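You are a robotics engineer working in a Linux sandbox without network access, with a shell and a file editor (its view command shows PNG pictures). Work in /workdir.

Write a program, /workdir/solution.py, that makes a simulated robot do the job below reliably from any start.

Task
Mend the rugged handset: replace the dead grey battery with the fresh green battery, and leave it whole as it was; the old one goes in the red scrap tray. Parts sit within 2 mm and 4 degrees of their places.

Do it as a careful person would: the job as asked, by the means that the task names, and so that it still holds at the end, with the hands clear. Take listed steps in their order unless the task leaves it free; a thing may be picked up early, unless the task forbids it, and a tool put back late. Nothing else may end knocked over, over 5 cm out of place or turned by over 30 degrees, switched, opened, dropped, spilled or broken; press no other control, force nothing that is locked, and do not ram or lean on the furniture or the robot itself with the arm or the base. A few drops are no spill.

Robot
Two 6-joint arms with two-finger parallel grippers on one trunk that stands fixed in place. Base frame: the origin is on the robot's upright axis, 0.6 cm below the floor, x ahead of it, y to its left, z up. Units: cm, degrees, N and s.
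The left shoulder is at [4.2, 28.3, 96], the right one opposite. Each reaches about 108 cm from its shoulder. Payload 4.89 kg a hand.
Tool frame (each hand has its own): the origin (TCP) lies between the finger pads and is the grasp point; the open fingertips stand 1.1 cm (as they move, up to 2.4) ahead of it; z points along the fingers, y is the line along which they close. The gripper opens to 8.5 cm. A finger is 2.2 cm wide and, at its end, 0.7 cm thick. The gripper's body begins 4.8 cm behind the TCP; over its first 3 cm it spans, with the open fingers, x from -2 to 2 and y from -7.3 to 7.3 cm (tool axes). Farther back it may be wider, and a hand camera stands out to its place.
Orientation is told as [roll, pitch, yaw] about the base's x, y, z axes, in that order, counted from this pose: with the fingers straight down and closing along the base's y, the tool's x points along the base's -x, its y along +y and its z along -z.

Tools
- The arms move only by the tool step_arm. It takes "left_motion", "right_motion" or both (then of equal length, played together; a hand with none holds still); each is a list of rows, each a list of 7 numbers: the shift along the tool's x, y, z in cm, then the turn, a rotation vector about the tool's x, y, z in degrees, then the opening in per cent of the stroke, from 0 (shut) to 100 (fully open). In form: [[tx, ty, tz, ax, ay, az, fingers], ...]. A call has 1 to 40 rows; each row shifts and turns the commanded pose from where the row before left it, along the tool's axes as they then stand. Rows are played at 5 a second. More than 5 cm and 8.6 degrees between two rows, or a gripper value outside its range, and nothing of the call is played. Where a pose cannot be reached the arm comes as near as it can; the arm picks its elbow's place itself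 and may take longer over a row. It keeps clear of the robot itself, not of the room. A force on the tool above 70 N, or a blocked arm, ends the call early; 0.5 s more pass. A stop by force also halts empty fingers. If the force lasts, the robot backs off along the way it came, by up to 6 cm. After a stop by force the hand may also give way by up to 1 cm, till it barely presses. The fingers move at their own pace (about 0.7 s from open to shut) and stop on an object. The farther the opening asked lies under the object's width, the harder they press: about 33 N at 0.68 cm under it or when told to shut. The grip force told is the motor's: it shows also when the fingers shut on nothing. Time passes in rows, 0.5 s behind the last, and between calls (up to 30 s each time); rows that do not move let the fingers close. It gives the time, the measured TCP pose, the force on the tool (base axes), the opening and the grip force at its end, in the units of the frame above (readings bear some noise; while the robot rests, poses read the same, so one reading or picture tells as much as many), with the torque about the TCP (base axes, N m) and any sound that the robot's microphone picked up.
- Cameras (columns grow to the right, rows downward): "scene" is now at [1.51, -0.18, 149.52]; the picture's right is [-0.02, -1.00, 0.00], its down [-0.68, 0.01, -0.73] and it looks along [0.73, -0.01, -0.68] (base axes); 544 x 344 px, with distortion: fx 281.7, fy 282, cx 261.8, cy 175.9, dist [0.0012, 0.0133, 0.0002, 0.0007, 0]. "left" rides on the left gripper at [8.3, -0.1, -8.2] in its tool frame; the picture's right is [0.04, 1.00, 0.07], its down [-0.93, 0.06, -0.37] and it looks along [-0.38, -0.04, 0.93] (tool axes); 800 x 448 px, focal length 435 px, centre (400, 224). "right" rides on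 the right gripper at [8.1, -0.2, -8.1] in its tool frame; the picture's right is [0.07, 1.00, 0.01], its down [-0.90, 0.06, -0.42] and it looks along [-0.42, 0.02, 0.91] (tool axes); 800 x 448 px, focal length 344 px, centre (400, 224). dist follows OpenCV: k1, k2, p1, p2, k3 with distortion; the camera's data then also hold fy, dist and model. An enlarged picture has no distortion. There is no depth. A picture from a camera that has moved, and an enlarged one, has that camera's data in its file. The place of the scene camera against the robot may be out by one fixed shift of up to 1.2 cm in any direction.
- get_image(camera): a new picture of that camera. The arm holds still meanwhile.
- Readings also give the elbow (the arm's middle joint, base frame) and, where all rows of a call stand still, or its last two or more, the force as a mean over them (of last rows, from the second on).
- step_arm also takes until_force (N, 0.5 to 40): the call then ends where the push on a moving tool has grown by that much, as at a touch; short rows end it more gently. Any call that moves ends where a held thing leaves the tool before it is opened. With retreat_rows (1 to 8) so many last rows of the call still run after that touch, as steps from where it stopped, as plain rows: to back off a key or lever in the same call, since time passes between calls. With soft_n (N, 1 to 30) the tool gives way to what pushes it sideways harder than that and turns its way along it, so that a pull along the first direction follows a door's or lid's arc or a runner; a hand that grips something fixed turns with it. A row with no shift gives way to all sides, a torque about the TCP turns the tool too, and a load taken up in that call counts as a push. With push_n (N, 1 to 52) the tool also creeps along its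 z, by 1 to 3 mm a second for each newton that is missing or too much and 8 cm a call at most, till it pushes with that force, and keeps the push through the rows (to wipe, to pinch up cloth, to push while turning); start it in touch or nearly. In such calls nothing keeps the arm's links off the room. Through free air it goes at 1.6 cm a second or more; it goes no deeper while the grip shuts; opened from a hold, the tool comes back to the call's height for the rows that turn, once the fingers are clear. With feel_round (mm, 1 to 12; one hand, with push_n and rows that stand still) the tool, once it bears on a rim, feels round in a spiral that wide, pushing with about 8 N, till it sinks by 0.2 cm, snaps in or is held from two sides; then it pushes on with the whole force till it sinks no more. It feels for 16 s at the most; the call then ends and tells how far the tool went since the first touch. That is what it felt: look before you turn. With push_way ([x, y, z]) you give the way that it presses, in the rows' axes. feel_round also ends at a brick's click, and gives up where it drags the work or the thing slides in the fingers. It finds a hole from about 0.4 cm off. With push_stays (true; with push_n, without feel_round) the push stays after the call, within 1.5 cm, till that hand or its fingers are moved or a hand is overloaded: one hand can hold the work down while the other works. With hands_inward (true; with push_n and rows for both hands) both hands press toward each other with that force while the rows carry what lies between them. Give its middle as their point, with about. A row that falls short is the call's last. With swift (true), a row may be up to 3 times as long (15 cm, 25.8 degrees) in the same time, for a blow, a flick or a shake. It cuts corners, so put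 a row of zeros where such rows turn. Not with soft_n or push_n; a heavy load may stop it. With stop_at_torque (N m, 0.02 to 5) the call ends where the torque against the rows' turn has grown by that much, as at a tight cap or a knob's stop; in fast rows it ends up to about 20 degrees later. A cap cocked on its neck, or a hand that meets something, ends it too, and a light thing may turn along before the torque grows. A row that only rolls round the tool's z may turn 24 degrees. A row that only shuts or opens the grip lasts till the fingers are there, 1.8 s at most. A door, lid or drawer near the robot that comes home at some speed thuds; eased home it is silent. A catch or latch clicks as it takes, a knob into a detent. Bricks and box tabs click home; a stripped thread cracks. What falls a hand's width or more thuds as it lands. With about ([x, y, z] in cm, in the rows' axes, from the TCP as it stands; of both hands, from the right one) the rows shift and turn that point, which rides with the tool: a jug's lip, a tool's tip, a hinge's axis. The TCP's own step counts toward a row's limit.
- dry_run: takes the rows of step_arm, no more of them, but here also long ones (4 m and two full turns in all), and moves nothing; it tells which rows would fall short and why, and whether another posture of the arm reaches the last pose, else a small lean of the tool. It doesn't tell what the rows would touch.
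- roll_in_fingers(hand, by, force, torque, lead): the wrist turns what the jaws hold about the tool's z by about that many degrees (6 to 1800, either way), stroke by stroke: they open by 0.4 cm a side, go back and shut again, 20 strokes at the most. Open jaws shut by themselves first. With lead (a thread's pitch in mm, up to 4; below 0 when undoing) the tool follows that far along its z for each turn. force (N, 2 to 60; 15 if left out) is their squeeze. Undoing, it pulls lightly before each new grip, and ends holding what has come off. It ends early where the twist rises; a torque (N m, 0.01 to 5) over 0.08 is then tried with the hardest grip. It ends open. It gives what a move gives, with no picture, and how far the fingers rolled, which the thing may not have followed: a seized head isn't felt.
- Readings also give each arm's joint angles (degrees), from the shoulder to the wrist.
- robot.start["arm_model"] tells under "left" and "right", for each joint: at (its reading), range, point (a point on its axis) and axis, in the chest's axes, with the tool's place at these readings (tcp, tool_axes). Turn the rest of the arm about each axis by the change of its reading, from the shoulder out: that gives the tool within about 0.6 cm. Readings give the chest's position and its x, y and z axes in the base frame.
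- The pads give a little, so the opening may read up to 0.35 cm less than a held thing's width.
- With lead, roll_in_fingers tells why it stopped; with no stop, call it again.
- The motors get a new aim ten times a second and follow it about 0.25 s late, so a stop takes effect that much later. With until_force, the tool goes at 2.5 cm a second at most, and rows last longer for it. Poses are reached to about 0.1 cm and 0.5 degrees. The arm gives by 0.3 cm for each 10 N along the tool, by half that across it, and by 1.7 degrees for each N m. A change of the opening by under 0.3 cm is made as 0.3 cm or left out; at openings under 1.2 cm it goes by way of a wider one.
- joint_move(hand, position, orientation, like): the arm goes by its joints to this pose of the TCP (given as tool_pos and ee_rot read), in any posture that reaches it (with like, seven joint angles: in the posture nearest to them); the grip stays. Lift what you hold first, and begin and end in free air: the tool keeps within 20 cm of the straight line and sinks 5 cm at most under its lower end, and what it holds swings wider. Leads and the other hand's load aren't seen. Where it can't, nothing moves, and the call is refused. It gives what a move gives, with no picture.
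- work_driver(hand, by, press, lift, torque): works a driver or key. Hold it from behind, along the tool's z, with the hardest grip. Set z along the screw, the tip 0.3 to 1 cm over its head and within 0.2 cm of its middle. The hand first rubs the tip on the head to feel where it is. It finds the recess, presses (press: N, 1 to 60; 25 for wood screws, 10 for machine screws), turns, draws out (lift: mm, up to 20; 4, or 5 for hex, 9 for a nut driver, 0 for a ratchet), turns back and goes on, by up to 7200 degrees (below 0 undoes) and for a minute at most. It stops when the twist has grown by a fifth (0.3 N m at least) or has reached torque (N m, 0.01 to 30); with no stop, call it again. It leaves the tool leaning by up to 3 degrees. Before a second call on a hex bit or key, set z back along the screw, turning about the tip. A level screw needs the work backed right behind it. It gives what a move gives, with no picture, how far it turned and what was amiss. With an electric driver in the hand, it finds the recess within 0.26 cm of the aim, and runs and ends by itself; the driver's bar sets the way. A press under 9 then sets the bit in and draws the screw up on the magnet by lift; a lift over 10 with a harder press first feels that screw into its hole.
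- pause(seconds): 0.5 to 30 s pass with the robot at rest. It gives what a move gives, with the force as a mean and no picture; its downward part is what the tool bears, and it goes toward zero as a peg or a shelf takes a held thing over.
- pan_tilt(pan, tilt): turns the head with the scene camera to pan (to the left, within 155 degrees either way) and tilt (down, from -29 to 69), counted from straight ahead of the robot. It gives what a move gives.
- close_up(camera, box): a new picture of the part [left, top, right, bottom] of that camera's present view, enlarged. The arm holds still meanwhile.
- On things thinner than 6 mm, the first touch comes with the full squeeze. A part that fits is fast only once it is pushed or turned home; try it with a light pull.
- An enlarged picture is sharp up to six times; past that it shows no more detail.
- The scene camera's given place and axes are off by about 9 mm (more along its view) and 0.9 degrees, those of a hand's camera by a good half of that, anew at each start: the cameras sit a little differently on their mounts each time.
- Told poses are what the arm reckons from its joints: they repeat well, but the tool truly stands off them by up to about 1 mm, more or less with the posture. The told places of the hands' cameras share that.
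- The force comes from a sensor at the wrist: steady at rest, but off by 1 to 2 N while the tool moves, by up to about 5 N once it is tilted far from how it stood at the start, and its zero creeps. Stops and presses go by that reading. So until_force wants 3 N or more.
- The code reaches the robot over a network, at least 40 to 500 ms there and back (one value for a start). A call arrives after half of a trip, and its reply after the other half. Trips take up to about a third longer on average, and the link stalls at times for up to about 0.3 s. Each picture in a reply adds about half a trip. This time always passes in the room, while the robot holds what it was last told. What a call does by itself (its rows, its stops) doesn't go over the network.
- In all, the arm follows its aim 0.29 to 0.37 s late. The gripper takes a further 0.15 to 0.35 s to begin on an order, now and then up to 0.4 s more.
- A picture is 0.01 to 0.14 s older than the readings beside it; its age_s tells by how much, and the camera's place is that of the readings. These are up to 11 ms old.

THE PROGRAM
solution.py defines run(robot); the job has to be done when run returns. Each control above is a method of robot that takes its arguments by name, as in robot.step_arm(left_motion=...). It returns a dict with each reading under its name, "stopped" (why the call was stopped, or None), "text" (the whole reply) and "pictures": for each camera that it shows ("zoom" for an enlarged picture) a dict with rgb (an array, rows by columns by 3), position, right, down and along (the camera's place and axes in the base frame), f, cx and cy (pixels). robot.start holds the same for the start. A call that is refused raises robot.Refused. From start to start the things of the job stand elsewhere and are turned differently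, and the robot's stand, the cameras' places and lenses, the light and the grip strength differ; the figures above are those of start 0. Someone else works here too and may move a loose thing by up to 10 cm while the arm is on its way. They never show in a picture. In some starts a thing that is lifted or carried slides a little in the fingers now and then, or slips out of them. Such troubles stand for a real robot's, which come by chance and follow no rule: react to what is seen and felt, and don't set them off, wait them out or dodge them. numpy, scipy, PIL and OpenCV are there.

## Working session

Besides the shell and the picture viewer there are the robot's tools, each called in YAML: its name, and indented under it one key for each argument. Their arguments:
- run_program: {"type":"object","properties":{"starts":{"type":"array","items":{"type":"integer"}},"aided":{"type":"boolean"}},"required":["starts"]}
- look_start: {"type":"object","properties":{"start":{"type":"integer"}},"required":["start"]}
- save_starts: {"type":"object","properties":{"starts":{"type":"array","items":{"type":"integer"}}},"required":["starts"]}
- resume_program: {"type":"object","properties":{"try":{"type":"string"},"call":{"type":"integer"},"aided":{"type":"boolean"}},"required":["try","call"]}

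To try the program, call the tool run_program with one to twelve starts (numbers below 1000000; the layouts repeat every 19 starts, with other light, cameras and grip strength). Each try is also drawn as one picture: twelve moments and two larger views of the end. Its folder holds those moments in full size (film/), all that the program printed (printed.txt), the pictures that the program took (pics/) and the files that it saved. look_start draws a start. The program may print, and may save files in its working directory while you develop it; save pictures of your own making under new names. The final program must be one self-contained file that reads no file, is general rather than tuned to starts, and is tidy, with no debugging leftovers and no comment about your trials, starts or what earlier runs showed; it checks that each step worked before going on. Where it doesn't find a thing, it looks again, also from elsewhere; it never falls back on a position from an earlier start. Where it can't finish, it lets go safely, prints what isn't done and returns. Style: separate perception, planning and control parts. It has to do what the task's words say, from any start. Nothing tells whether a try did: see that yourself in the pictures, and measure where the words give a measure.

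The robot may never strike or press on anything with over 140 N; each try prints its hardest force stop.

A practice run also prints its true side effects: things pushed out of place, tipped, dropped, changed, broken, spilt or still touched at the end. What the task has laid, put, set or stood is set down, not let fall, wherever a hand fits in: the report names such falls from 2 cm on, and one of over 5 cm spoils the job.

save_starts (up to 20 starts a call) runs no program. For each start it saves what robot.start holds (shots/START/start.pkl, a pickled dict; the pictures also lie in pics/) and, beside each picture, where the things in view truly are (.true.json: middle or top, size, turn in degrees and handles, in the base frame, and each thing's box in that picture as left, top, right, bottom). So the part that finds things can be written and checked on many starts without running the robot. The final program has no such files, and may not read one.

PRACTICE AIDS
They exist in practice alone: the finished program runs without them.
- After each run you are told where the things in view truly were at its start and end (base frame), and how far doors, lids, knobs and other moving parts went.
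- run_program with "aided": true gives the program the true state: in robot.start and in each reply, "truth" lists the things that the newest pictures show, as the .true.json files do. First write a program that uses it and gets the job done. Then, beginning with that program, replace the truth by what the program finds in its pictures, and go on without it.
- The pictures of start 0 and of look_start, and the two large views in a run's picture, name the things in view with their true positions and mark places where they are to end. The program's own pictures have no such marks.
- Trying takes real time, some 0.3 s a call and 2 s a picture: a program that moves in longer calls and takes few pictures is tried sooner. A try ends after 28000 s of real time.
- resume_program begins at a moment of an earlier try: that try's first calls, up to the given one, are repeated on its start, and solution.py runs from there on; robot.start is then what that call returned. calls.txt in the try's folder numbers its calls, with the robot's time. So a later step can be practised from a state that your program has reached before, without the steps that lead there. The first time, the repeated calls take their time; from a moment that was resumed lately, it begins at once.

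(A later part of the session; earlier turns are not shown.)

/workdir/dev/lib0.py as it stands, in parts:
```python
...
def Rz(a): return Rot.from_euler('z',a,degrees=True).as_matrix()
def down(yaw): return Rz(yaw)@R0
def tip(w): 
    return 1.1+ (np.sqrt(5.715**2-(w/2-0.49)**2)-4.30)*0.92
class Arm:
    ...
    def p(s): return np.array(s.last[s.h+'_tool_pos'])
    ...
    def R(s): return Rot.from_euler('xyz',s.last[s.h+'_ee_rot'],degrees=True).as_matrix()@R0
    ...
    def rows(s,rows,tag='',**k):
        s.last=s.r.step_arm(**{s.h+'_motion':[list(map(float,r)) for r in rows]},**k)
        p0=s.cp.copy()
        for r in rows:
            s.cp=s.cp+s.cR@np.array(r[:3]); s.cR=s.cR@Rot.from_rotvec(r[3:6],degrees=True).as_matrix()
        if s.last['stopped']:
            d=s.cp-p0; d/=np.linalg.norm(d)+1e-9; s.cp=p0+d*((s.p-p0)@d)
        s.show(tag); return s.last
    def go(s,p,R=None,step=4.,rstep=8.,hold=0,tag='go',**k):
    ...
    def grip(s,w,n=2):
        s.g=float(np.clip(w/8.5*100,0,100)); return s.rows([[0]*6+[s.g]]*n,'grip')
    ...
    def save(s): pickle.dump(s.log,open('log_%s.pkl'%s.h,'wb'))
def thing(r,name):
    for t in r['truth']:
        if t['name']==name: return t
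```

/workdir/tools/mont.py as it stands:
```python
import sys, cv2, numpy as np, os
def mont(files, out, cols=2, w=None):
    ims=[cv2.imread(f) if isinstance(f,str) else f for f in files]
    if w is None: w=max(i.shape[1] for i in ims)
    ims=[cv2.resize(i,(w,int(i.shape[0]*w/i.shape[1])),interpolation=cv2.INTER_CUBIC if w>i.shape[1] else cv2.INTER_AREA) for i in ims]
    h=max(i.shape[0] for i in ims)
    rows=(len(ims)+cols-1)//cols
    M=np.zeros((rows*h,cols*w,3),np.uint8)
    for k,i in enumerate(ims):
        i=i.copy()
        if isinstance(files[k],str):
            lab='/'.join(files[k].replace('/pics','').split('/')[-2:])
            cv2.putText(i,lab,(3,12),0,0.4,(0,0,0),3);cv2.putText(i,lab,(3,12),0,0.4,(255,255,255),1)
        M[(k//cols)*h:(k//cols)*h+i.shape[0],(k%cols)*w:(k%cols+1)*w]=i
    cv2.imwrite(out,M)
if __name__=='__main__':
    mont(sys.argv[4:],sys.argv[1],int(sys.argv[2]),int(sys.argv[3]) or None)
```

```bash
cd /workdir; d=$(ls -d runs/* | tail -1); cut -c1-230 $d/printed.txt; python3 tools/mont.py tmp/m.png 3 640 $(ls $d/pics/*.png | tail -n +5 | head -18)
```

```text
{'name': 'yellow battery cover', 'centre': [56.1, 9.5, 77.8], 'size': [12.9, 5.5, 1.2], 'yaw': -77.0, 'tilt': 0, 'foot_top_z': [77.2, 78.4]}
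go 3.4 [56.08, 9.5, 103.95] [0.0, 0.1, 103.0] err [-0.02  0.   -0.05] F [0.1, 0.7, 0.2] T [-0.1, 0.02, 0.01] w 8.53 0.0 []
go 6.0 [56.08, 9.5, 82.32] [0.0, 0.0, 103.0] err [-0.02 -0.   -0.08] F [-0.1, 0.4, 0.5] T [-0.04, -0.01, 0.0] w 8.53 0.0 []
grip 7.8 [56.08, 9.5, 82.34] [0.0, 0.0, 103.0] err [-0.02 -0.   -0.06] F [-0.1, 0.0, 0.4] T [0.0, 0.0, 0.0] w 7.04 0.1 []
go 10.0 [56.06, 9.47, 79.3] [0.0, 0.0, 103.0] err [-0.04 -0.03 -0.07] F [-0.4, 0.2, 0.5] T [-0.02, -0.04, 0.0] w 7.04 0.2 []
grip 12.8 [56.13, 9.5, 79.36] [-0.1, 0.0, 103.0] err [ 0.03  0.   -0.01] F [2.1, 0.3, 2.5] T [-0.02, -0.28, 0.0] w 5.47 36.5 []
go 16.1 [56.04, 9.51, 81.23] [0.0, 0.0, 103.0] err [-0.06  0.01 -0.14] F [0.6, 0.2, -0.4] T [-0.03, 0.1, -0.01] w 5.47 36.6 ['heard: pop']
go 18.1 [56.06, 9.51, 86.26] [0.1, 0.0, 103.0] err [-0.04  0.01 -0.11] F [-0.3, 0.3, -0.4] T [-0.04, -0.02, 0.0] w 5.47 37.0 []
go 20.8 [43.96, -1.99, 86.25] [0.0, 0.0, 103.0] err [-0.04  0.01 -0.01] F [0.1, 0.1, -0.2] T [-0.01, 0.02, 0.01] w 5.47 36.7 []
go 22.8 [43.97, -1.97, 77.45] [0.0, 0.1, 103.0] err [-0.03  0.03 -0.05] F [-0.3, 0.3, 0.2] T [-0.04, -0.04, 0.0] w 5.47 36.8 []
go 26.7 [43.99, -1.97, 76.24] [0.0, 0.0, 103.0] err [-0.01  0.03 -0.  ] F [-0.1, 0.1, 0.7] T [0.02, 0.0, 0.01] w 5.47 36.7 ['stopped in row 16 (left hand): the force on the tool changed']
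grip 28.4 [43.99, -1.97, 76.24] [0.0, 0.0, 103.0] err [-0.01  0.03 -0.  ] F [0.0, -0.2, 0.3] T [0.04, 0.0, 0.01] w 7.48 0.1 []
go 30.0 [43.98, -1.97, 86.28] [0.0, 0.1, 103.0] err [-0.01  0.    0.04] F [-0.3, -0.2, -0.4] T [0.05, -0.03, 0.0] w 7.48 0.0 []
go 32.3 [55.83, 10.67, 82.36] [0.0, 0.0, 103.0] err [-0.02  0.07 -0.04] F [-0.7, -0.4, 0.2] T [0.04, -0.09, 0.01] w 7.48 0.2 []
grip 34.0 [55.82, 10.66, 82.37] [0.0, 0.0, 103.0] err [-0.03  0.06 -0.03] F [-0.7, -0.4, 0.4] T [0.05, -0.09, 0.01] w 5.19 0.1 []
go 36.8 [55.83, 10.68, 79.67] [0.0, 0.0, 103.0] err [-0.02  0.08 -0.06] F [-0.7, 0.0, 0.3] T [0.02, -0.08, 0.01] w 5.19 0.1 []
grip 39.2 [55.83, 10.69, 79.68] [0.0, 0.0, 103.0] err [-0.02  0.09 -0.05] F [-1.1, 0.2, 0.6] T [-0.03, -0.09, 0.02] w 3.92 36.8 []
pull 40.9 [55.83, 10.67, 79.84] [0.0, 0.0, 103.0] err [-0.02  0.07 -0.09] F [-0.4, -0.1, -0.5] T [0.02, -0.05, 0.0] w 3.92 37.1 []
pull 42.1 [55.85, 10.68, 80.06] [0.0, 0.0, 103.0] err [ 0.    0.08 -0.07] F [-0.7, 0.3, -0.6] T [-0.05, -0.1, 0.0] w 3.92 36.6 []
pull 43.2 [55.81, 10.69, 80.25] [0.0, 0.0, 103.0] err [-0.04  0.09 -0.08] F [-0.5, 0.2, -0.5] T [-0.04, -0.06, 0.0] w 3.92 36.9 []
pull 44.5 [55.82, 10.7, 80.44] [0.0, 0.0, 103.0] err [-0.03  0.1  -0.09] F [-0.1, 0.6, -0.5] T [-0.08, 0.0, -0.01] w 3.92 36.4 []
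pull 45.6 [55.84, 10.68, 80.65] [0.0, 0.0, 103.0] err [-0.01  0.08 -0.08] F [0.0, 0.0, -0.8] T [0.01, 0.0, -0.01] w 3.92 36.5 []
go 47.9 [55.79, 10.68, 86.64] [0.0, 0.0, 103.0] err [-0.06  0.08 -0.09] F [-0.1, -0.2, -1.4] T [0.03, 0.0, -0.01] w 3.92 37.1 []
go 51.3 [59.59, -8.17, 86.61] [0.0, 0.0, 103.0] err [-0.11  0.03 -0.12] F [-0.4, 0.7, 0.0] T [-0.1, -0.04, 0.0] w 3.92 36.6 []
go 54.0 [59.63, -8.19, 78.3] [0.0, 0.0, 103.0] err [-0.07  0.01 -0.1 ] F [-0.2, -0.1, 0.0] T [0.02, -0.02, 0.0] w 3.92 36.7 []
go 58.2 [59.65, -8.2, 76.93] [0.0, 0.0, 103.0] err [-0.05  0.   -0.  ] F [0.2, -0.2, 1.3] T [0.04, 0.03, 0.01] w 3.92 36.8 ['stopped in row 17 (left hand): the force on the tool changed']
grip 60.4 [59.65, -8.2, 76.93] [0.0, 0.0, 103.0] err [-0.05  0.   -0.  ] F [0.1, 0.1, 0.7] T [-0.03, 0.02, 0.01] w 5.0 0.0 []
go 62.0 [59.64, -8.13, 86.88] [0.0, 0.1, 103.0] err [-0.06  0.07 -0.05] F [0.2, -0.1, -0.6] T [0.02, 0.04, 0.0] w 5.0 0.1 []
go 64.4 [55.75, 10.65, 86.37] [-0.1, 0.2, 103.0] err [-0.1   0.05 -0.03] F [-0.3, 0.0, 0.2] T [0.02, -0.03, -0.01] w 5.0 0.1 []
go 66.2 [54.86, 14.6, 82.38] [0.0, 0.0, 103.0] err [-0.09  0.1  -0.02] F [-0.2, -0.7, 0.5] T [0.1, -0.04, 0.01] w 5.0 0.1 []
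go 68.2 [54.86, 14.58, 86.43] [-0.1, 0.0, 103.0] err [-0.09  0.08  0.03] F [-0.3, 0.2, -0.1] T [-0.03, -0.01, 0.0] w 5.0 0.1 []
go 71.8 [40.21, 14.33, 86.36] [-0.1, -0.1, 4.1] err [-0.09  0.03 -0.04] F [0.0, -0.1, -0.4] T [0.03, 0.01, 0.0] w 5.0 0.2 []
grip 73.5 [40.23, 14.33, 86.41] [-0.1, 0.0, 4.2] err [-0.07  0.03  0.01] F [-0.1, 0.0, 0.2] T [0.01, -0.01, 0.0] w 6.01 0.0 []
go 75.3 [40.18, 14.3, 79.02] [-0.1, 0.0, 4.2] err [-0.12  0.    0.02] F [0.0, -0.1, -0.4] T [0.02, 0.02, 0.01] w 6.01 0.0 []
go 78.0 [40.24, 14.36, 76.57] [-0.1, 0.0, 4.2] err [-0.06  0.06 -0.01] F [0.0, -0.3, 0.8] T [0.05, 0.0, 0.0] w 6.01 0.0 []
grip 81.0 [40.23, 14.37, 76.59] [-0.1, 0.0, 4.2] err [-0.07  0.07  0.01] F [0.2, 0.1, 0.4] T [-0.01, 0.04, -0.01] w 3.92 36.1 []
go 84.0 [40.24, 14.37, 84.61] [-0.1, 0.0, 4.2] err [-0.06  0.07  0.03] F [-0.6, -0.1, -0.5] T [0.02, -0.07, -0.02] w 3.92 36.6 []
go 88.0 [55.77, 10.63, 84.52] [0.1, -0.2, 103.0] err [-0.08  0.03 -0.06] F [-0.4, -0.2, -0.3] T [0.03, -0.04, 0.01] w 3.92 36.2 []
go 90.3 [55.77, 10.65, 81.18] [0.0, -0.2, 102.9] err [-0.08  0.05 -0.05] F [0.0, 0.0, -0.3] T [0.0, 0.02, -0.01] w 3.92 36.4 []
{'name': 'fresh green battery', 'centre': [55.7, 10.7, 79.1], 'size': [5.9, 3.9, 0.9], 'yaw': -77.0, 'tilt': 0, 'foot_top_z': [78.6, 79.6]}
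go 95.0 [55.82, 10.56, 79.88] [0.0, -0.2, 102.8] err [-0.03 -0.04 -0.  ] F [1.1, -1.1, 0.2] T [0.0, 0.0, -0.03] w 3.92 36.7 ['stopped in row 18 (left hand): the force on the tool changed']
{'name': 'fresh green battery', 'centre': [55.8, 10.7, 77.8], 'size': [5.9, 3.9, 0.9], 'yaw': -77.0, 'tilt': 0, 'foot_top_z': [77.3, 78.3]}
push 96.6 [55.8, 10.57, 79.89] [-0.1, -0.1, 102.8] err [-0.05 -0.03  0.21] F [1.3, -2.9, 4.0] T [0.09, -0.01, -0.06] w 3.92 36.0 []
push 97.7 [55.84, 10.58, 79.75] [-0.3, 0.0, 102.7] err [-0.01 -0.02  0.27] F [1.2, -2.6, 5.0] T [0.04, -0.14, -0.08] w 3.92 36.5 []
push 98.9 [55.85, 10.58, 79.75] [-0.2, 0.0, 102.8] err [ 0.   -0.02  0.47] F [-0.3, -3.7, 9.0] T [0.16, 0.01, -0.01] w 3.92 35.8 []
push 100.0 [55.86, 10.58, 79.74] [-0.2, 0.0, 102.8] err [ 0.01 -0.02  0.66] F [-2.7, -0.5, 15.4] T [0.32, -0.19, -0.02] w 3.92 36.9 []
relax 101.7 [55.86, 10.56, 79.83] [0.0, 0.1, 102.7] err [ 0.01 -0.04 -0.05] F [1.4, -3.2, -1.3] T [-0.11, -0.1, -0.11] w 3.92 37.0 []
grip 103.4 [55.78, 10.62, 79.86] [0.0, -0.1, 102.8] err [-0.07  0.02 -0.02] F [-0.1, -0.4, -0.2] T [0.05, -0.01, 0.0] w 5.0 0.1 []
go 104.8 [55.77, 10.63, 84.91] [-0.1, 0.0, 102.8] err [-0.08  0.03  0.03] F [-0.1, 0.4, -0.4] T [-0.05, -0.01, -0.02] w 5.0 0.1 []
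{'name': 'fresh green battery', 'centre': [55.9, 10.6, 77.7], 'size': [5.9, 3.9, 0.9], 'yaw': -77.0, 'tilt': 1, 'foot_top_z': [77.2, 78.2]}
go 107.2 [43.84, -1.99, 84.88] [-0.1, -0.1, 102.8] err [-0.16  0.01 -0.  ] F [-0.1, 0.1, 0.4] T [-0.01, -0.01, -0.01] w 5.0 0.1 []
grip 109.2 [43.87, -1.97, 84.88] [0.0, -0.1, 102.8] err [-0.13  0.03 -0.  ] F [0.3, 0.3, -0.1] T [-0.03, 0.05, 0.0] w 7.48 0.2 []
go 113.7 [43.93, -2.0, 76.26] [0.0, -0.1, 102.8] err [-0.07  0.   -0.01] F [0.4, -0.2, 0.1] T [0.03, 0.07, 0.0] w 7.48 0.2 []
grip 115.9 [43.92, -2.0, 76.27] [0.1, -0.1, 102.8] err [-0.08  0.   -0.  ] F [-0.1, -0.3, 0.0] T [0.04, 0.0, 0.0] w 5.47 37.0 []
go 118.9 [43.85, -1.95, 84.27] [0.1, -0.1, 102.8] err [-0.15  0.05 -0.  ] F [0.4, -0.2, -0.7] T [0.04, 0.07, -0.01] w 5.47 36.6 []
go 121.7 [55.99, 9.56, 84.26] [0.0, -0.1, 102.8] err [-0.11  0.06 -0.01] F [-0.3, -0.5, -0.4] T [0.07, -0.05, 0.0] w 5.47 37.0 []
go 123.8 [56.02, 9.54, 80.84] [0.0, -0.1, 102.8] err [-0.08  0.04 -0.03] F [-0.2, 0.0, 0.0] T [0.0, -0.03, 0.0] w 5.47 36.7 []
{'name': 'yellow battery cover', 'centre': [56.0, 9.5, 79.2], 'size': [12.9, 5.5, 1.2], 'yaw': -77.0, 'tilt': 0, 'foot_top_z': [78.6, 79.8]}
go 128.5 [56.09, 9.51, 79.54] [0.1, -0.1, 102.8] err [-0.01  0.01 -0.  ] F [0.7, -0.5, 1.1] T [0.03, -0.04, 0.0] w 5.47 36.1 ['stopped in row 17 (left hand): the force on the tool changed']
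{'name': 'yellow battery cover', 'centre': [56.1, 9.5, 77.9], 'size': [12.9, 5.5, 1.2], 'yaw': -77.0, 'tilt': 0, 'foot_top_z': [77.3, 78.5]}
push 130.1 [56.08, 9.51, 79.53] [0.0, -0.1, 102.8] err [-0.02  0.01  0.19] F [2.0, -0.4, 4.6] T [0.1, 0.02, -0.03] w 5.47 36.8 []
push 131.2 [56.08, 9.51, 79.53] [0.0, -0.1, 102.8] err [-0.02  0.01  0.39] F [1.2, 0.3, 9.3] T [0.05, 0.08, -0.02] w 5.47 36.7 []
push 132.3 [56.09, 9.49, 79.52] [0.0, -0.1, 102.8] err [-0.01 -0.01  0.58] F [0.1, 0.6, 14.0] T [0.07, 0.11, 0.0] w 5.47 36.8 []
push 133.5 [56.11, 9.46, 79.51] [-0.1, 0.0, 102.8] err [ 0.01 -0.04  0.77] F [-0.7, 1.5, 18.3] T [0.05, 0.11, 0.02] w 5.47 36.6 []
push 134.7 [56.14, 9.5, 79.38] [0.0, -0.1, 102.8] err [0.04 0.   0.84] F [-1.8, 2.3, 21.3] T [0.04, 0.2, 0.0] w 5.47 36.1 ['heard: snap']
push 135.8 [56.14, 9.5, 79.38] [0.0, -0.1, 102.8] err [0.04 0.   1.04] F [-3.5, 3.1, 26.5] T [0.04, 0.19, 0.0] w 5.47 37.3 []
relax 137.7 [56.14, 9.5, 79.38] [0.0, -0.1, 102.8] err [0.04 0.   0.04] F [2.8, -0.2, 2.7] T [0.01, 0.02, 0.0] w 5.47 36.1 []
grip 139.4 [56.03, 9.48, 79.31] [0.0, -0.1, 102.8] err [-0.07 -0.02 -0.03] F [-0.2, 0.4, 0.4] T [-0.05, -0.03, 0.01] w 7.48 0.1 []
go 140.8 [56.01, 9.51, 84.32] [0.0, 0.0, 102.8] err [-0.09  0.01 -0.02] F [0.0, -0.2, -0.6] T [0.04, 0.02, -0.02] w 7.48 0.1 []
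{'name': 'yellow battery cover', 'centre': [56.1, 9.5, 77.8], 'size': [12.9, 5.5, 1.2], 'yaw': -77.0, 'tilt': 0, 'foot_top_z': [77.2, 78.4]}
```

View /workdir/tmp/m.png

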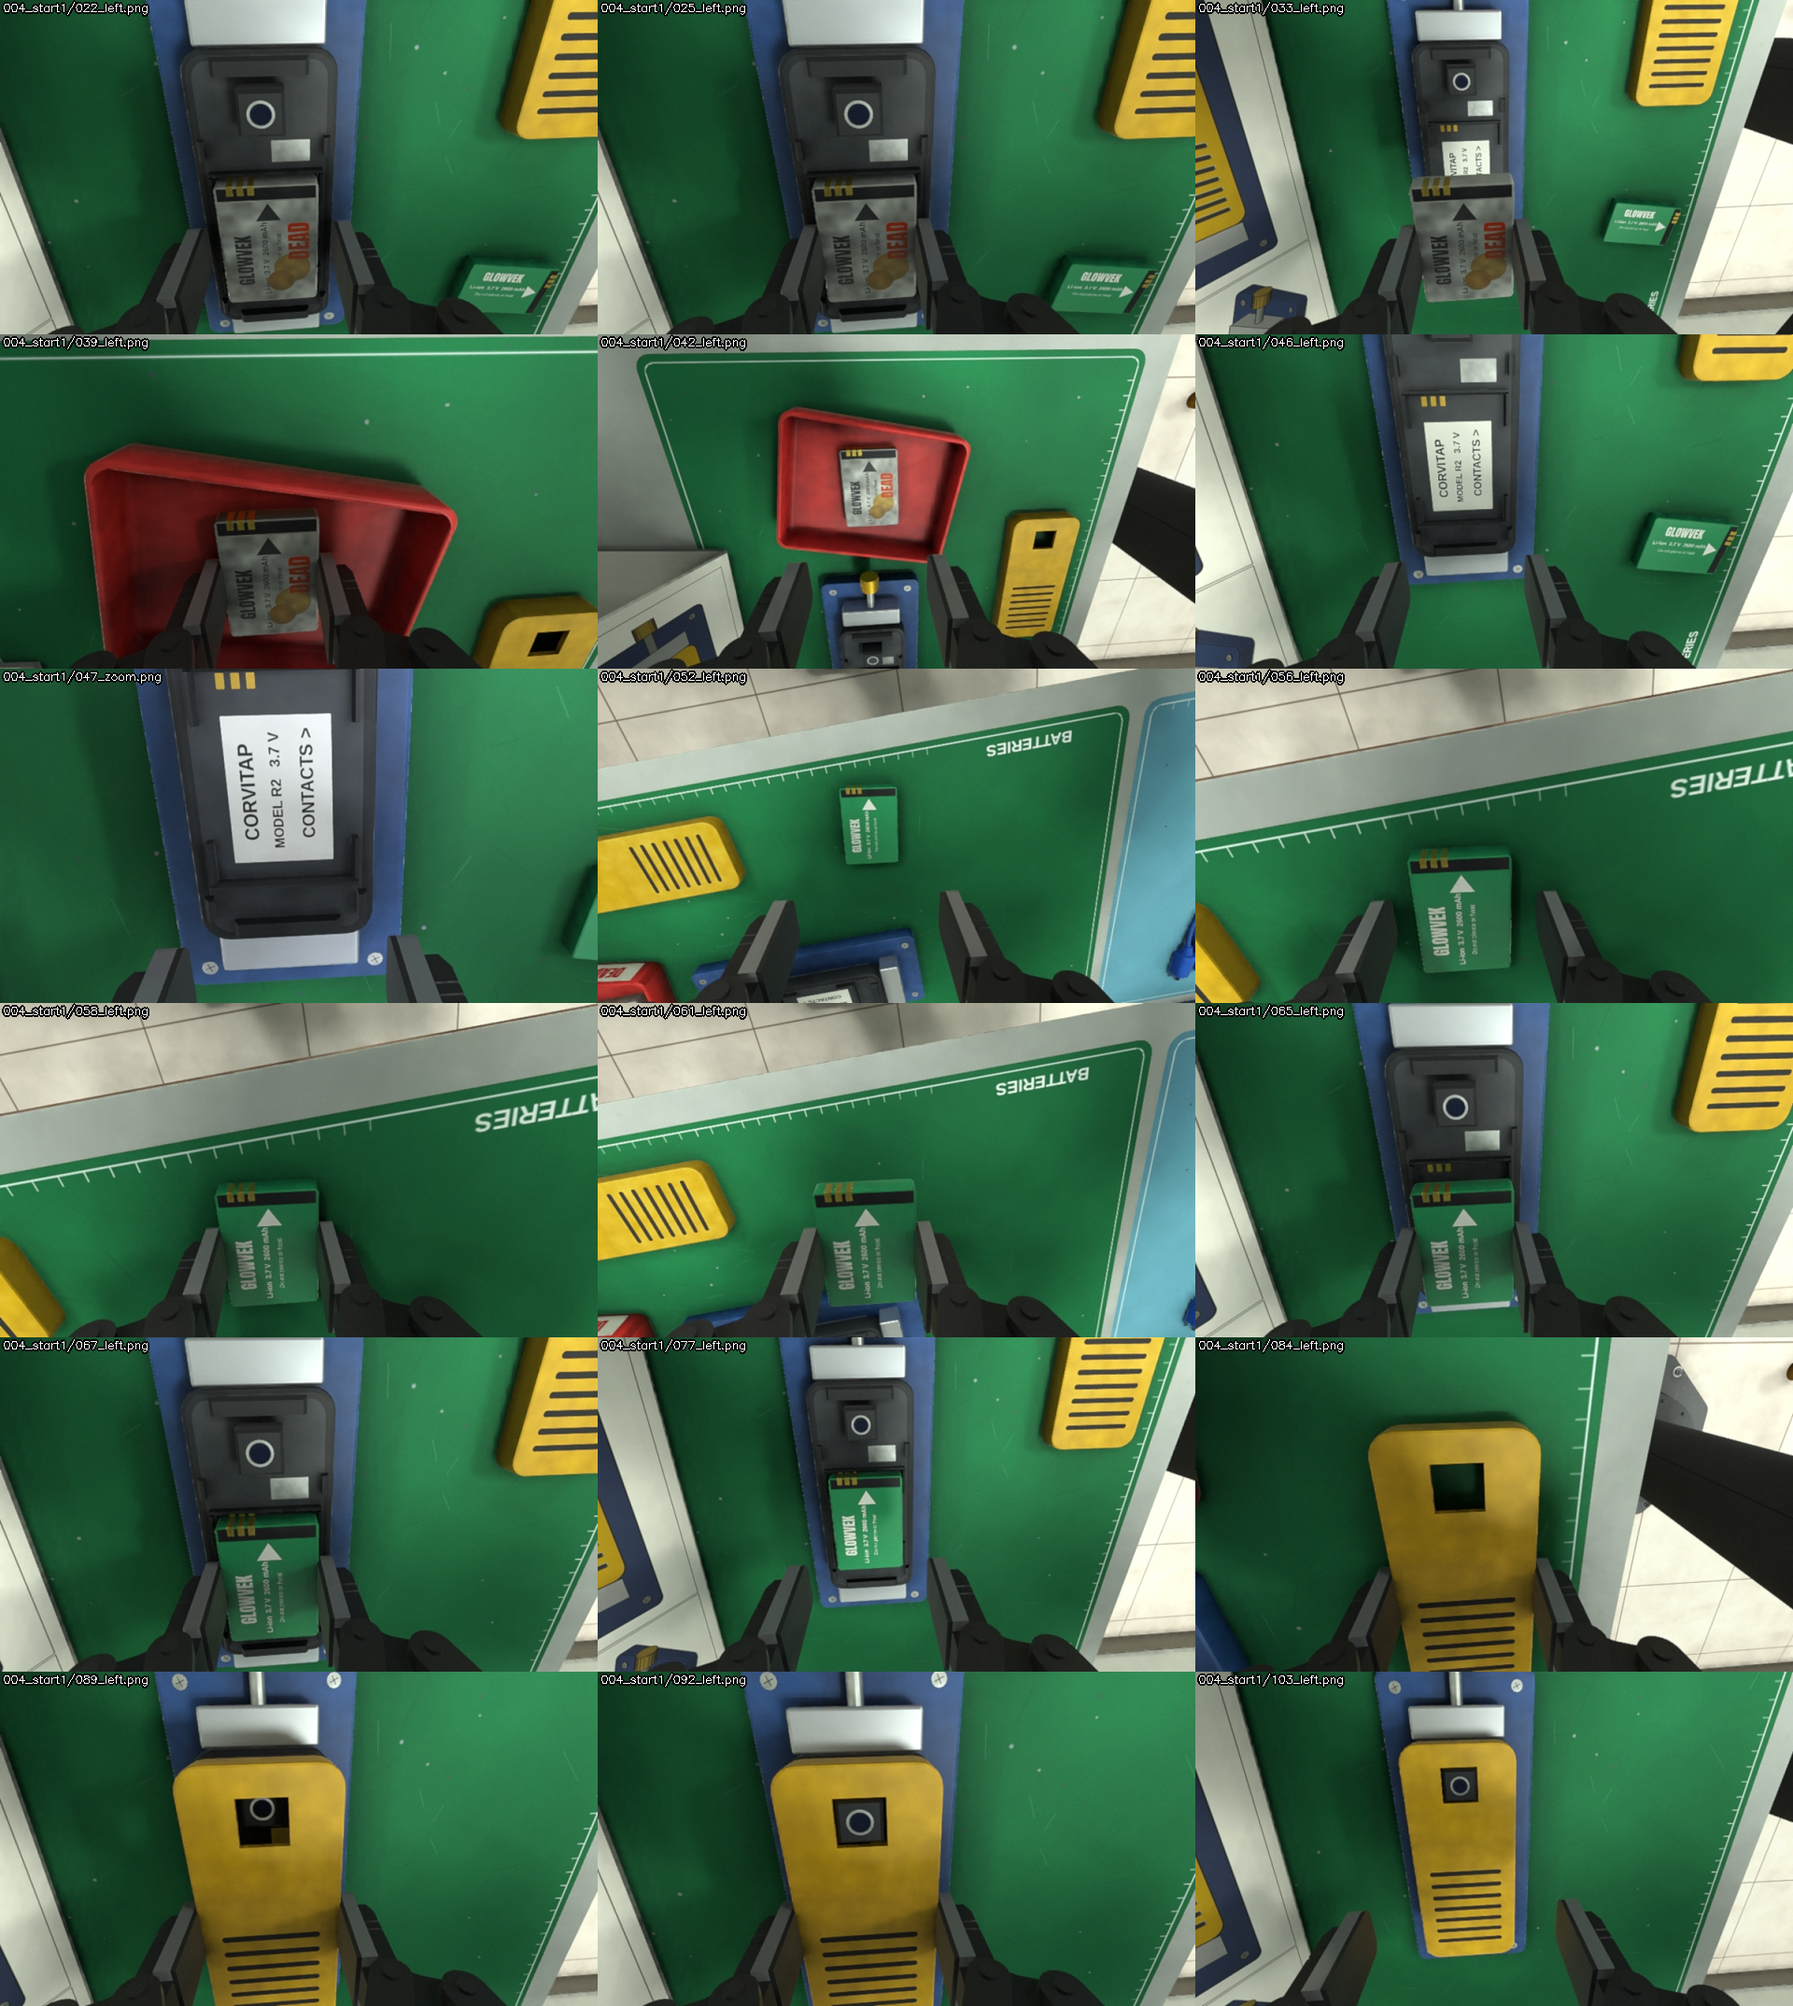

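```bash
cd /workdir; cat > dev/e3.py <<'EOF'
NAMES={'c':'yellow battery cover','f':'fresh green battery','d':'dead grey battery','t':'red scrap tray'}
class Arm2(Arm):
    known={}
    def show(s,tag=''):
        Arm.show(s,tag); s.note(s.last)
    def note(s,r):
        for k,n in NAMES.items():
            t=thing(r,n)
            if t:
                o=s.known.get(k); s.known[k]=t
                if o is None or o['centre']!=t['centre'] or o['yaw']!=t['yaw'] or o['tilt']!=t['tilt']:
                    print('      ',k,t['centre'],t['yaw'],t['tilt'],'rel',s.R.T@(np.array(t['centre'])-s.p))
    def pic(s,tag='',cam=None):
        r=Arm.pic(s,tag,cam); print('pic',tag); s.note(r); return r
    def zoom(s,box,tag='',cam=None):
        r=Arm.zoom(s,box,tag,cam); print('zoom',tag); s.note(r); return r
    def turn(s,p,yaw,**k):
        y0=np.degrees(np.arctan2(-s.cR[1,0],-s.cR[0,0]))
        j7=s.last[s.h+'_joint angles'][6]
        d=np.array(p[:2])-[6,42]; phi=np.degrees(np.arctan2(d[1],d[0])+np.arcsin(13.4/np.linalg.norm(d)))
        tj=(-phi+yaw+180)%360-180
        dy=(yaw-y0+180)%360-180
        dy+=360*round((tj-j7-dy)/360)
        if abs(dy)>170: s.go((s.cp+p)/2,down(y0+dy/2),**k)
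        s.go(p,down(yaw),**k); print('   j7',tj,s.last[s.h+'_joint angles'])
def run(robot):
    a=Arm2(robot,'left'); b=Arm(robot,'right')
    try: job(robot,a,b)
    finally: a.save()
def job(robot,a,b):
    a.note(robot.start); K=a.known
    b.go([*b.p[:2],116]); b.go([30,-46,118]); a.go([*a.p[:2],116]); a.go([30,46,118])
    P=a.pic('scene',cam='scene')['pictures']['scene']
    c=K['c']; C=np.array(c['centre']); s=c['size'][0]/13.2; top=C[2]+.6*s; bot=top-1.2*s; W=5.6*s; z0=K['f']['foot_top_z'][0]
    u=Rz(c['yaw'])[:,0]; v=Rz(c['yaw'])[:,1]
    def szoom(X,half,tag):
        d=X-P['position']; z=d@P['along']; x=P['cx']+P['f']*(d@P['right'])/z; y=P['cy']+P['f']*(d@P['down'])/z; h=half*P['f']/z
        a.zoom([int(x-h),int(y-h*.632),int(x+h),int(y+h*.632)],tag,cam='scene')
    szoom(C,45,'s_all'); szoom(C-u*16-v*2,25,'s_l'); szoom(C+u*14-v*2,25,'s_r'); szoom(np.array(K['f']['centre']),14,'s_f')
    yaw=c['yaw']+180; R=down(yaw)
    def view(X,yaw,h,tag):
        Rv=down(yaw); p=np.array([X[0],X[1],X[2]+h])-Rv[:,0]*(8.2-(h+8.2)*.42)
        a.turn(p,yaw,hold=1); a.pic(tag)
    Ct=np.array([C[0],C[1],top])
    view(Ct,yaw-90,24,'v0'); view(Ct,yaw-150,9,'v1'); view(Ct,yaw-70,8,'v2'); view(Ct,yaw,16,'v3'); view(Ct,yaw,7,'v4')
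    a.grip(0); a.go([C[0],C[1],top+3.4]); a.go([C[0],C[1],top+1.4],step=.1,until_force=4,tag='touch'); a.pic('touch')
    a.go([C[0],C[1],top+4]); a.grip(W+1.5)
    zc=bot+0.2+tip(W)
    a.go([C[0],C[1],zc],R,step=1,until_force=8)
    a.grip(0,2); a.pic('cg')
    for i in range(10):
        r=a.rows([[0,0,-0.2,0,0,0,0]],'pull')
        if 'pop' in r['text']: break
    zcarry=top+1.5+2.5
    a.go([*a.cp[:2],zcarry],step=1); a.pic('ch')
    F=np.array(K['f']['centre'])
    spots=[C-v*9.5+u*3,C-v*9.5-u*8,C-u*18-v*2]
    if C[0]<46: spots=[C-u*18+v*0,C+v*10,C+v*10-u*8]
    S=[p for p in spots if np.linalg.norm((p-F)[:2])>12]; S=S[0] if S else spots[-1]
    a.go([S[0],S[1],zcarry],R,step=2); a.pic('ch2')
    a.go([S[0],S[1],z0+3.2],R,step=1)
    a.go([S[0],S[1],z0+1],R,step=.15,until_force=5)
    a.grip(W+2); a.go([S[0],S[1],zcarry+2]); a.pic('cm')
    B=C-u*1.15*s
    zb=bot+0.3+tip(4*s)
    view(B,yaw,6,'d0'); a.grip(4*s+1.3); a.go([B[0],B[1],zb+2])
    a.go([B[0],B[1],zb],R,step=.3,until_force=6)
    a.grip(0,2); a.pic('dg')
    a.go([B[0],B[1],zcarry],step=1); a.pic('dh'); szoom(C+u*14-v*2,25,'s_r2')
    T=np.array(K['t']['centre']); d=T-[6,42,T[2]]; n=np.linalg.norm(d)
    Rt=Rot.from_rotvec(np.cross(d/n,[0,0,1])*max(0,n-89)/24).as_matrix()@down(K['t']['yaw']+180)
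    a.go([T[0],T[1],zcarry],Rt,step=2); a.pic('dt')
    T=np.array(K['t']['centre']); a.go([T[0],T[1],zcarry],step=2)
    a.go([T[0],T[1],z0+4],step=1,until_force=5)
    a.go([T[0],T[1],z0+2],step=.15,until_force=5)
    a.grip(4*s+1.2); a.go([T[0],T[1],zcarry+4]); a.pic('tray')
    for i in range(3):
        f=K['f']; F=np.array(f['centre']); view(F,f['yaw']+180,12,'f0'); a.grip(4*s+2)
        if K['f']['centre']!=f['centre']: continue
        a.go([F[0],F[1],z0+5]); a.pic('f1')
        if K['f']['centre']!=f['centre']: a.go([F[0],F[1],z0+12]); continue
        a.go([F[0],F[1],z0+.3+tip(4*s)],step=.4,until_force=6); break
    a.grip(0,2); a.pic('fg')
    a.go([F[0],F[1],zcarry],step=1); a.pic('fh')
    a.turn(np.array([B[0],B[1],zcarry]),yaw,step=2)
    a.go([B[0],B[1],zb+1.2],R,step=1,hold=1); a.pic('f4')
    e=B-np.array(K['f']['centre']); e[2]=0
    if np.linalg.norm(e)>2 or a.last['left_gripper_width']<1: return
    a.go(a.cp+e)
    a.go(a.cp-[0,0,2],R,step=.1,until_force=8); a.pic('f5')
    a.grip(4*s+1); a.go(a.cp+[0,0,3]); view(B,yaw,6,'f6')
    c2=K['c']; S=np.array(c2['centre']); view(S,c2['yaw']+180,10,'c0');  a.grip(W+2)
    c2=K['c']; S=np.array(c2['centre']); a.go([S[0],S[1],z0+9],down(c2['yaw']+180))
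    a.go([S[0],S[1],z0+.25+tip(W)],step=.5,until_force=6); a.grip(0,2); a.pic('c1')
    a.go([S[0],S[1],zcarry],step=1)
    a.go([C[0],C[1],zcarry],R,step=2)
    a.go([C[0],C[1],zc+1.7],R,step=1,hold=1); a.pic('c2')
    e=C-np.array(K['c']['centre']); e[2]=0
    if np.linalg.norm(e)>2 or a.last['left_gripper_width']<1: return
    a.go(a.cp+e)
    a.go(a.cp-[0,0,2.5],R,step=.1,until_force=6); a.pic('c3')
    for i in range(10):
        r=a.rows([[0,0,0.2,0,0,0,0]],'push')
        if 'snap' in r['text']: break
    a.go(a.p)
    a.grip(W+2); a.go(a.cp+[0,0,4]); view(Ct,yaw,7,'c4')
EOF
cat dev/lib0.py dev/e3.py > solution.py
```

```text
(no output)
```

run_program:
  starts: [0,2]
  aided: true

```text
start 0: the program ran to its end; ended at 107 s after 73 calls; force stops 0; side effects: none; picture: runs/005_start0/film.png
truly, at the start (base frame, cm): fresh green battery middle [71.6, 4.0, 75.0], turned 88.0 degrees; yellow battery cover middle [84.3, 9.4, 78.1], turned -76.0 degrees; cell tray top [86.3, -7.8, 75.0], turned -82.0 degrees; blue lead middle [68.1, 40.2, 74.8]; red scrap tray middle [86.3, -7.8, 75.9], turned -82.0 degrees
truly, at the end (base frame, cm): fresh green battery middle [71.7, 4.0, 75.0], turned 87.0 degrees; yellow battery cover middle [78.1, 26.4, 75.2], turned -76.0 degrees; dead grey battery middle [86.8, -8.0, 75.4], turned -82.0 degrees; cell tray top [86.3, -7.8, 75.0], turned -82.0 degrees; leaflet middle [99.9, 18.1, 87.0], turned -80.0 degrees; red scrap tray middle [86.3, -7.8, 75.9], turned -82.0 degrees; blue plug middle [81.6, 43.5, 75.2], turned -60.0 degrees; blue lead middle [68.1, 40.2, 74.8]
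8.2, 97.2] err [ 0.    0.   -0.04] F [-0.2, 0.9, 0.2] T [-0.11, 0.01, -0.01] w 3.67 32.9 []
go 75.9 [86.3, -7.84, 78.54] [-10.2, 8.2, 97.2] err [ 0.   -0.04 -0.06] F [-0.7, 0.6, 0.3] T [-0.09, -0.07, 0.0] w 3.67 33.0 []
       d [86.8, -8.0, 76.5] -82.0 13 rel [-0.072 -0.105  2.103]
go 78.1 [86.31, -7.83, 78.1] [-10.2, 8.2, 97.2] err [ 0.01 -0.03 -0.  ] F [-0.1, 0.7, 2.0] T [-0.08, -0.02, 0.01] w 3.67 32.5 ['stopped in row 7 (left hand): the force on the tool changed ']
       d [86.8, -7.9, 76.1] -83.0 13 rel [-0.156 -0.116  2.051]
grip 79.7 [86.31, -7.83, 78.11] [-10.2, 8.2, 97.2] err [ 0.01 -0.03  0.01] F [-0.4, 0.7, 1.8] T [-0.08, -0.02, 0.01] w 4.88 0.0 []
       d [86.8, -8.0, 75.4] -82.0 0 rel [-0.159  0.023  2.755]
go 81.1 [86.31, -7.8, 86.67] [-10.2, 8.2, 97.2] err [0.01 0.   0.02] F [-0.2, 0.8, 0.3] T [-0.1, -0.03, -0.01] w 4.88 0.1 []
pic tray
go 85.1 [79.02, -1.79, 86.82] [-0.2, 0.2, 2.4] err [ 0.07 -0.03 -0.01] F [-0.2, 0.0, 0.2] T [-0.02, -0.04, 0.01] w 4.88 0.1 []
go 88.5 [71.67, 4.28, 86.96] [0.0, 0.0, -92.0] err [ 0.06 -0.   -0.04] F [-0.1, 0.8, 0.0] T [-0.12, -0.01, 0.0] w 4.88 0.1 []
   j7 -72.3062494416672 [19.7, 42.7, 0.0, 71.6, 114.2, 89.9, -72.4]
pic f0
grip 90.2 [71.67, 4.28, 86.95] [-0.1, 0.0, -92.0] err [ 0.06 -0.   -0.05] F [-0.1, 0.8, 0.1] T [-0.12, -0.01, 0.01] w 5.68 0.1 []
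go 91.5 [71.63, 3.94, 79.56] [-0.1, 0.0, -92.0] err [ 0.03 -0.06 -0.04] F [0.2, 0.5, 1.0] T [-0.09, 0.05, 0.01] w 5.68 0.1 []
pic f1
go 94.0 [71.61, 3.94, 77.03] [-0.1, 0.0, -92.0] err [ 0.01 -0.06 -0.12] F [-0.9, 1.0, -0.2] T [-0.17, -0.13, 0.01] w 5.68 0.0 []
grip 96.4 [71.61, 3.93, 77.03] [-0.1, -0.1, -92.0] err [ 0.01 -0.07 -0.12] F [-1.0, 1.0, -0.1] T [-0.15, -0.16, 0.01] w 3.67 32.4 []
       f [71.7, 4.0, 75.1] 88.0 1 rel [0.076 0.091 1.93 ]
pic fg
go 98.4 [71.68, 3.92, 81.98] [0.1, -0.1, -92.0] err [ 0.08 -0.08  0.  ] F [-0.8, 0.6, -0.4] T [-0.09, -0.1, -0.02] w 1.09 1.7 ['stopped in row 6 (left hand): the held thing left the tool; ']
       f [71.7, 4.0, 75.0] 87.0 0 rel [0.093 0.005 6.98 ]
pic fh
go 102.2 [77.9, 7.1, 82.42] [-0.1, 0.2, 6.0] err [ 0.08 -0.12  0.1 ] F [-0.5, 1.1, 0.4] T [-0.19, -0.07, 0.0] w 0.0 26.6 []
go 105.6 [84.12, 10.39, 82.76] [0.2, 0.2, 104.1] err [ 0.08 -0.04  0.11] F [-0.5, 1.2, 0.2] T [-0.18, -0.08, -0.01] w 0.0 26.4 []
   j7 116.86474584627706 [12.8, 57.5, 0.0, 50.1, 107.5, 89.8, 116.9]
go 107.0 [84.12, 10.37, 81.41] [0.1, 0.2, 103.9] err [ 0.08 -0.06  0.11] F [-0.4, 0.3, 0.3] T [-0.05, -0.06, 0.02] w 0.0 27.1 []
pic f4

start 2: the program ran to its end; ended at 136 s after 101 calls; force stops 0; side effects: none; picture: runs/005_start2/film.png
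truly, at the start (base frame, cm): fresh green battery middle [44.9, 18.3, 75.0], turned -116.0 degrees; yellow battery cover middle [41.9, -4.0, 78.5], turned -90.0 degrees; cell tray top [38.4, -24.4, 74.9], turned -84.0 degrees; blue plug middle [43.0, 31.3, 75.1], turned -110.0 degrees; leaflet middle [66.6, -6.3, 87.1], turned -83.0 degrees; red scrap tray middle [38.4, -24.4, 75.8], turned -84.0 degrees; blue plug middle [49.3, 40.8, 75.1], turned -51.0 degrees; blue lead middle [35.1, 34.9, 74.7]; white plug middle [42.3, 44.0, 75.0], turned -158.0 degrees; white plug middle [48.2, 51.1, 75.0], turned -93.0 degrees
truly, at the end (base frame, cm): yellow battery cover middle [41.9, -4.0, 78.5], turned -90.0 degrees; dead grey battery middle [38.4, -24.3, 75.4], turned -84.0 degrees; cell tray top [38.4, -24.4, 74.9], turned -84.0 degrees; leaflet middle [66.6, -6.3, 87.1], turned -83.0 degrees; red scrap tray middle [38.4, -24.4, 75.8], turned -84.0 degrees; blue plug middle [43.0, 31.3, 75.1], turned -110.0 degrees; blue lead middle [35.1, 34.9, 74.7]
6, 76.82] [0.1, -0.1, 89.8] err [-0.01  0.04  0.17] F [0.4, 0.5, 0.5] T [-0.06, 0.08, 0.0] w 7.88 0.1 []
grip 115.5 [51.78, -3.96, 76.83] [0.0, 0.0, 89.8] err [-0.02  0.04  0.18] F [0.2, 0.5, 0.7] T [-0.01, 0.06, 0.03] w 5.84 26.7 []
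pic c1
go 117.8 [51.75, -3.93, 83.27] [0.1, -0.1, 89.8] err [-0.05  0.07  0.14] F [0.2, 0.6, -0.1] T [-0.08, 0.03, -0.01] w 5.84 27.0 []
       c [51.7, -3.9, 81.6] -90.0 0 rel [-0.027  0.047  1.67 ]
go 119.6 [41.84, -3.88, 83.28] [0.0, -0.1, 89.8] err [-0.06  0.12  0.15] F [0.2, 0.5, 0.2] T [-0.07, 0.05, 0.0] w 5.84 26.7 []
       c [41.8, -3.9, 81.6] -90.0 0 rel [0.023 0.04  1.68 ]
go 121.0 [41.88, -3.91, 81.88] [0.0, 0.0, 89.8] err [-0.02  0.09  0.21] F [0.4, 0.1, -0.1] T [-0.04, 0.05, 0.0] w 5.84 26.9 []
       c [41.9, -3.9, 80.2] -90.0 0 rel [-0.01 -0.02  1.68]
pic c2
go 122.2 [41.87, -4.01, 81.85] [0.0, 0.0, 89.8] err [-0.03  0.09  0.18] F [-0.1, 0.4, -0.2] T [-0.07, -0.01, 0.01] w 5.84 26.8 []
       c [41.9, -4.0, 80.2] -90.0 0 rel [-0.01 -0.03  1.65]
go 126.6 [41.89, -3.98, 80.29] [0.0, -0.1, 89.8] err [-0.01  0.12 -0.  ] F [0.4, 1.2, 1.1] T [-0.04, 0.07, 0.0] w 5.84 26.6 ['stopped in row 19 (left hand): the force on the tool changed']
       c [41.9, -4.0, 78.6] -90.0 0 rel [ 0.023 -0.01   1.69 ]
pic c3
push 127.8 [41.9, -4.0, 80.28] [0.0, -0.1, 89.9] err [0.   0.1  0.19] F [-0.4, 4.5, 5.6] T [-0.02, 0.11, 0.04] w 5.84 26.9 []
push 128.8 [41.91, -4.0, 80.27] [0.0, -0.1, 90.0] err [0.01 0.1  0.38] F [-1.6, 5.8, 10.6] T [0.02, 0.13, 0.08] w 5.84 26.4 []
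push 129.8 [41.9, -4.0, 80.25] [-0.1, -0.2, 89.9] err [0.   0.1  0.56] F [-0.4, 6.7, 15.1] T [0.07, 0.16, 0.05] w 5.84 26.5 []
push 130.8 [41.86, -3.95, 80.15] [0.0, -0.2, 89.9] err [-0.04  0.15  0.66] F [-3.5, 7.1, 18.2] T [0.14, 0.18, 0.05] w 5.84 27.0 ['heard: snap']
       c [41.9, -4.0, 78.5] -90.0 0 rel [ 0.056 -0.04   1.65 ]
       f [41.9, -2.7, 78.4] -90.0 0 rel [-1.244 -0.038  1.754]
go 131.8 [41.86, -3.95, 80.16] [0.0, -0.2, 89.9] err [0.   0.   0.01] F [3.3, 0.2, 0.3] T [0.05, 0.07, 0.05] w 5.84 26.6 []
grip 133.6 [41.81, -3.95, 80.13] [0.0, -0.2, 89.9] err [-0.05  0.   -0.02] F [0.6, 0.2, 0.4] T [-0.03, 0.08, 0.01] w 7.88 0.0 []
go 134.6 [41.82, -3.83, 84.16] [-0.1, -0.1, 89.9] err [-0.04  0.12  0.01] F [0.3, 0.3, -0.4] T [-0.05, 0.02, -0.02] w 7.88 0.0 []
go 135.8 [41.84, -2.19, 86.13] [0.0, -0.1, 89.9] err [-0.06 -0.01  0.  ] F [0.5, 0.0, 0.1] T [0.0, 0.05, -0.02] w 7.88 0.1 []
   j7 127.29194040701856 [37.4, 21.2, 0.0, 109.0, 130.1, 90.1, 127.3]
pic c4
```

```bash
cd /workdir; df -h . | tail -1; du -sh runs/*; d=$(ls -d runs/*start0 | tail -1); grep -E "j7|touch|heard|short|reach" $d/printed.txt | cut -c1-200
```

```text
/dev/vda        252G  1.6G   80G   2% /
6.9M	runs/002_start0
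30M	runs/003_start1
33M	runs/004_start1
39M	runs/005_start0
51M	runs/005_start2
   j7 29.291915054656698 [15.3, 45.4, 0.0, 43.2, 88.7, 90.1, 29.4]
   j7 -32.13103182282953 [13.9, 58.1, 0.0, 41.4, 99.3, 90.0, -32.2]
   j7 46.81693192051205 [12.8, 58.1, 0.0, 42.9, 100.8, 89.8, 46.8]
   j7 118.69082526356533 [14.7, 57.1, 0.0, 33.1, 90.3, 89.9, 118.5]
   j7 116.39939534183702 [12.4, 54.9, 0.0, 50.6, 105.7, 89.9, 116.2]
touch 33.5 [84.28, 9.4, 81.08] [-0.1, 0.1, 103.9] err [-0.02  0.   -0.  ] F [0.3, 0.7, 0.3] T [-0.1, 0.02, 0.01] w 0.0 22.8 ['stopped in row 15 (left hand): the force on the tool changed']
pic touch
pull 44.3 [84.42, 9.34, 80.69] [-0.4, 0.3, 103.9] err [ 0.12 -0.06  0.31] F [0.7, 1.1, 2.2] T [-0.16, 0.1, -0.01] w 5.17 33.1 ['heard: pop']
   j7 115.47024446820132 [11.4, 54.5, 0.0, 54.0, 108.5, 89.9, 115.4]
   j7 -72.3062494416672 [19.7, 42.7, 0.0, 71.6, 114.2, 89.9, -72.4]
   j7 116.86474584627706 [12.8, 57.5, 0.0, 50.1, 107.5, 89.8, 116.9]
```

```bash
cd /workdir; cat > dev/quiet.py <<'EOF'
import builtins
_LOG=open('debug.txt','w')
def print(*a): builtins.print(*a,file=_LOG,flush=True)
EOF
cat dev/quiet.py dev/lib0.py dev/e3.py > solution.py; grep -A1 -E "^(pull|grip)|^pic (fg|dg|dh)" runs/005_start0/printed.txt | cut -c1-150 | head -40
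```

```text
grip 28.6 [83.8, 11.13, 85.72] [-0.1, 0.1, 103.9] err [-0.06 -0.03  0.07] F [0.1, 0.6, 0.1] T [-0.1, 0.0, 0.02] w 0.0 18.6 []
go 29.8 [84.29, 9.41, 82.14] [-0.1, 0.1, 103.9] err [-0.01  0.01  0.09] F [0.0, 0.9, 0.4] T [-0.14, 0.01, 0.02] w 0.0 18.7 []
--
grip 36.8 [84.29, 9.36, 82.61] [-0.1, 0.1, 103.9] err [-0.01 -0.04 -0.04] F [-0.2, 0.8, -0.7] T [-0.13, -0.04, 0.0] w 6.72 0.2 []
go 38.8 [84.29, 9.38, 79.72] [0.0, 0.1, 103.9] err [-0.01 -0.02 -0.06] F [-0.1, 1.2, 0.2] T [-0.18, -0.03, 0.02] w 6.72 0.1 []
grip 41.0 [84.29, 9.37, 79.74] [0.0, 0.1, 103.9] err [-0.01 -0.03 -0.04] F [0.1, 1.2, 0.5] T [-0.18, 0.01, 0.01] w 5.17 33.0 []
pic cg
pull 42.3 [84.29, 9.37, 79.74] [0.0, 0.1, 103.9] err [-0.01 -0.03 -0.24] F [0.7, 1.0, -4.0] T [-0.18, -0.04, 0.01] w 5.17 32.9 []
pull 43.3 [84.29, 9.37, 79.74] [0.0, 0.1, 103.9] err [-0.01 -0.03 -0.44] F [0.5, 0.8, -9.8] T [-0.18, -0.04, 0.01] w 5.17 32.7 []
pull 44.3 [84.42, 9.34, 80.69] [-0.4, 0.3, 103.9] err [ 0.12 -0.06  0.31] F [0.7, 1.1, 2.2] T [-0.16, 0.1, -0.01] w 5.17 33.1 ['heard: pop']
       c [84.5, 9.4, 79.1] -76.0 0 rel [-0.047 -0.081  1.59 ]
--
grip 55.3 [78.0, 26.35, 76.79] [0.0, 0.1, 103.9] err [-0.   -0.03 -0.  ] F [0.3, 0.6, 0.2] T [-0.1, 0.05, 0.01] w 7.16 0.1 []
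go 56.5 [77.95, 26.37, 84.62] [0.0, 0.1, 103.9] err [-0.05 -0.01 -0.03] F [-0.7, 1.6, 0.2] T [-0.22, -0.1, -0.01] w 7.21 0.0 []
--
grip 62.2 [83.53, 12.54, 84.07] [0.0, 0.1, 103.9] err [ 0.03 -0.06 -0.03] F [0.0, 0.7, 0.2] T [-0.11, 0.0, 0.0] w 5.0 0.1 []
go 63.2 [84.04, 10.31, 82.04] [0.1, 0.0, 103.9] err [-0.   -0.12 -0.06] F [-0.5, 1.2, -0.1] T [-0.18, -0.05, 0.01] w 5.0 0.1 []
--
grip 67.1 [84.03, 10.36, 80.03] [0.0, 0.1, 103.9] err [-0.01 -0.07 -0.07] F [0.0, 0.8, 0.3] T [-0.09, -0.03, 0.02] w 3.67 33.3 []
pic dg
go 68.8 [84.02, 10.35, 82.6] [0.0, 0.1, 103.9] err [-0.02 -0.08 -0.05] F [0.1, 1.1, -0.4] T [-0.15, 0.02, 0.0] w 3.67 32.8 []
--
pic dh
zoom s_r2
--
grip 79.7 [86.31, -7.83, 78.11] [-10.2, 8.2, 97.2] err [ 0.01 -0.03  0.01] F [-0.4, 0.7, 1.8] T [-0.08, -0.02, 0.01] w 4.88 0.0 []
       d [86.8, -8.0, 75.4] -82.0 0 rel [-0.159  0.023  2.755]
--
grip 90.2 [71.67, 4.28, 86.95] [-0.1, 0.0, -92.0] err [ 0.06 -0.   -0.05] F [-0.1, 0.8, 0.1] T [-0.12, -0.01, 0.01] w 5.68 0.1 []
go 91.5 [71.63, 3.94, 79.56] [-0.1, 0.0, -92.0] err [ 0.03 -0.06 -0.04] F [0.2, 0.5, 1.0] T [-0.09, 0.05, 0.01] w 5.68 0.1 []
--
grip 96.4 [71.61, 3.93, 77.03] [-0.1, -0.1, -92.0] err [ 0.01 -0.07 -0.12] F [-1.0, 1.0, -0.1] T [-0.15, -0.16, 0.01] w 3.67 32.4 []
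       f [71.7, 4.0, 75.1] 88.0 1 rel [0.076 0.091 1.93 ]
pic fg
go 98.4 [71.68, 3.92, 81.98] [0.1, -0.1, -92.0] err [ 0.08 -0.08  0.  ] F [-0.8, 0.6, -0.4] T [-0.09, -0.1, -0.02] w 1.09 1.7 ['stopped in row 6 (left
```

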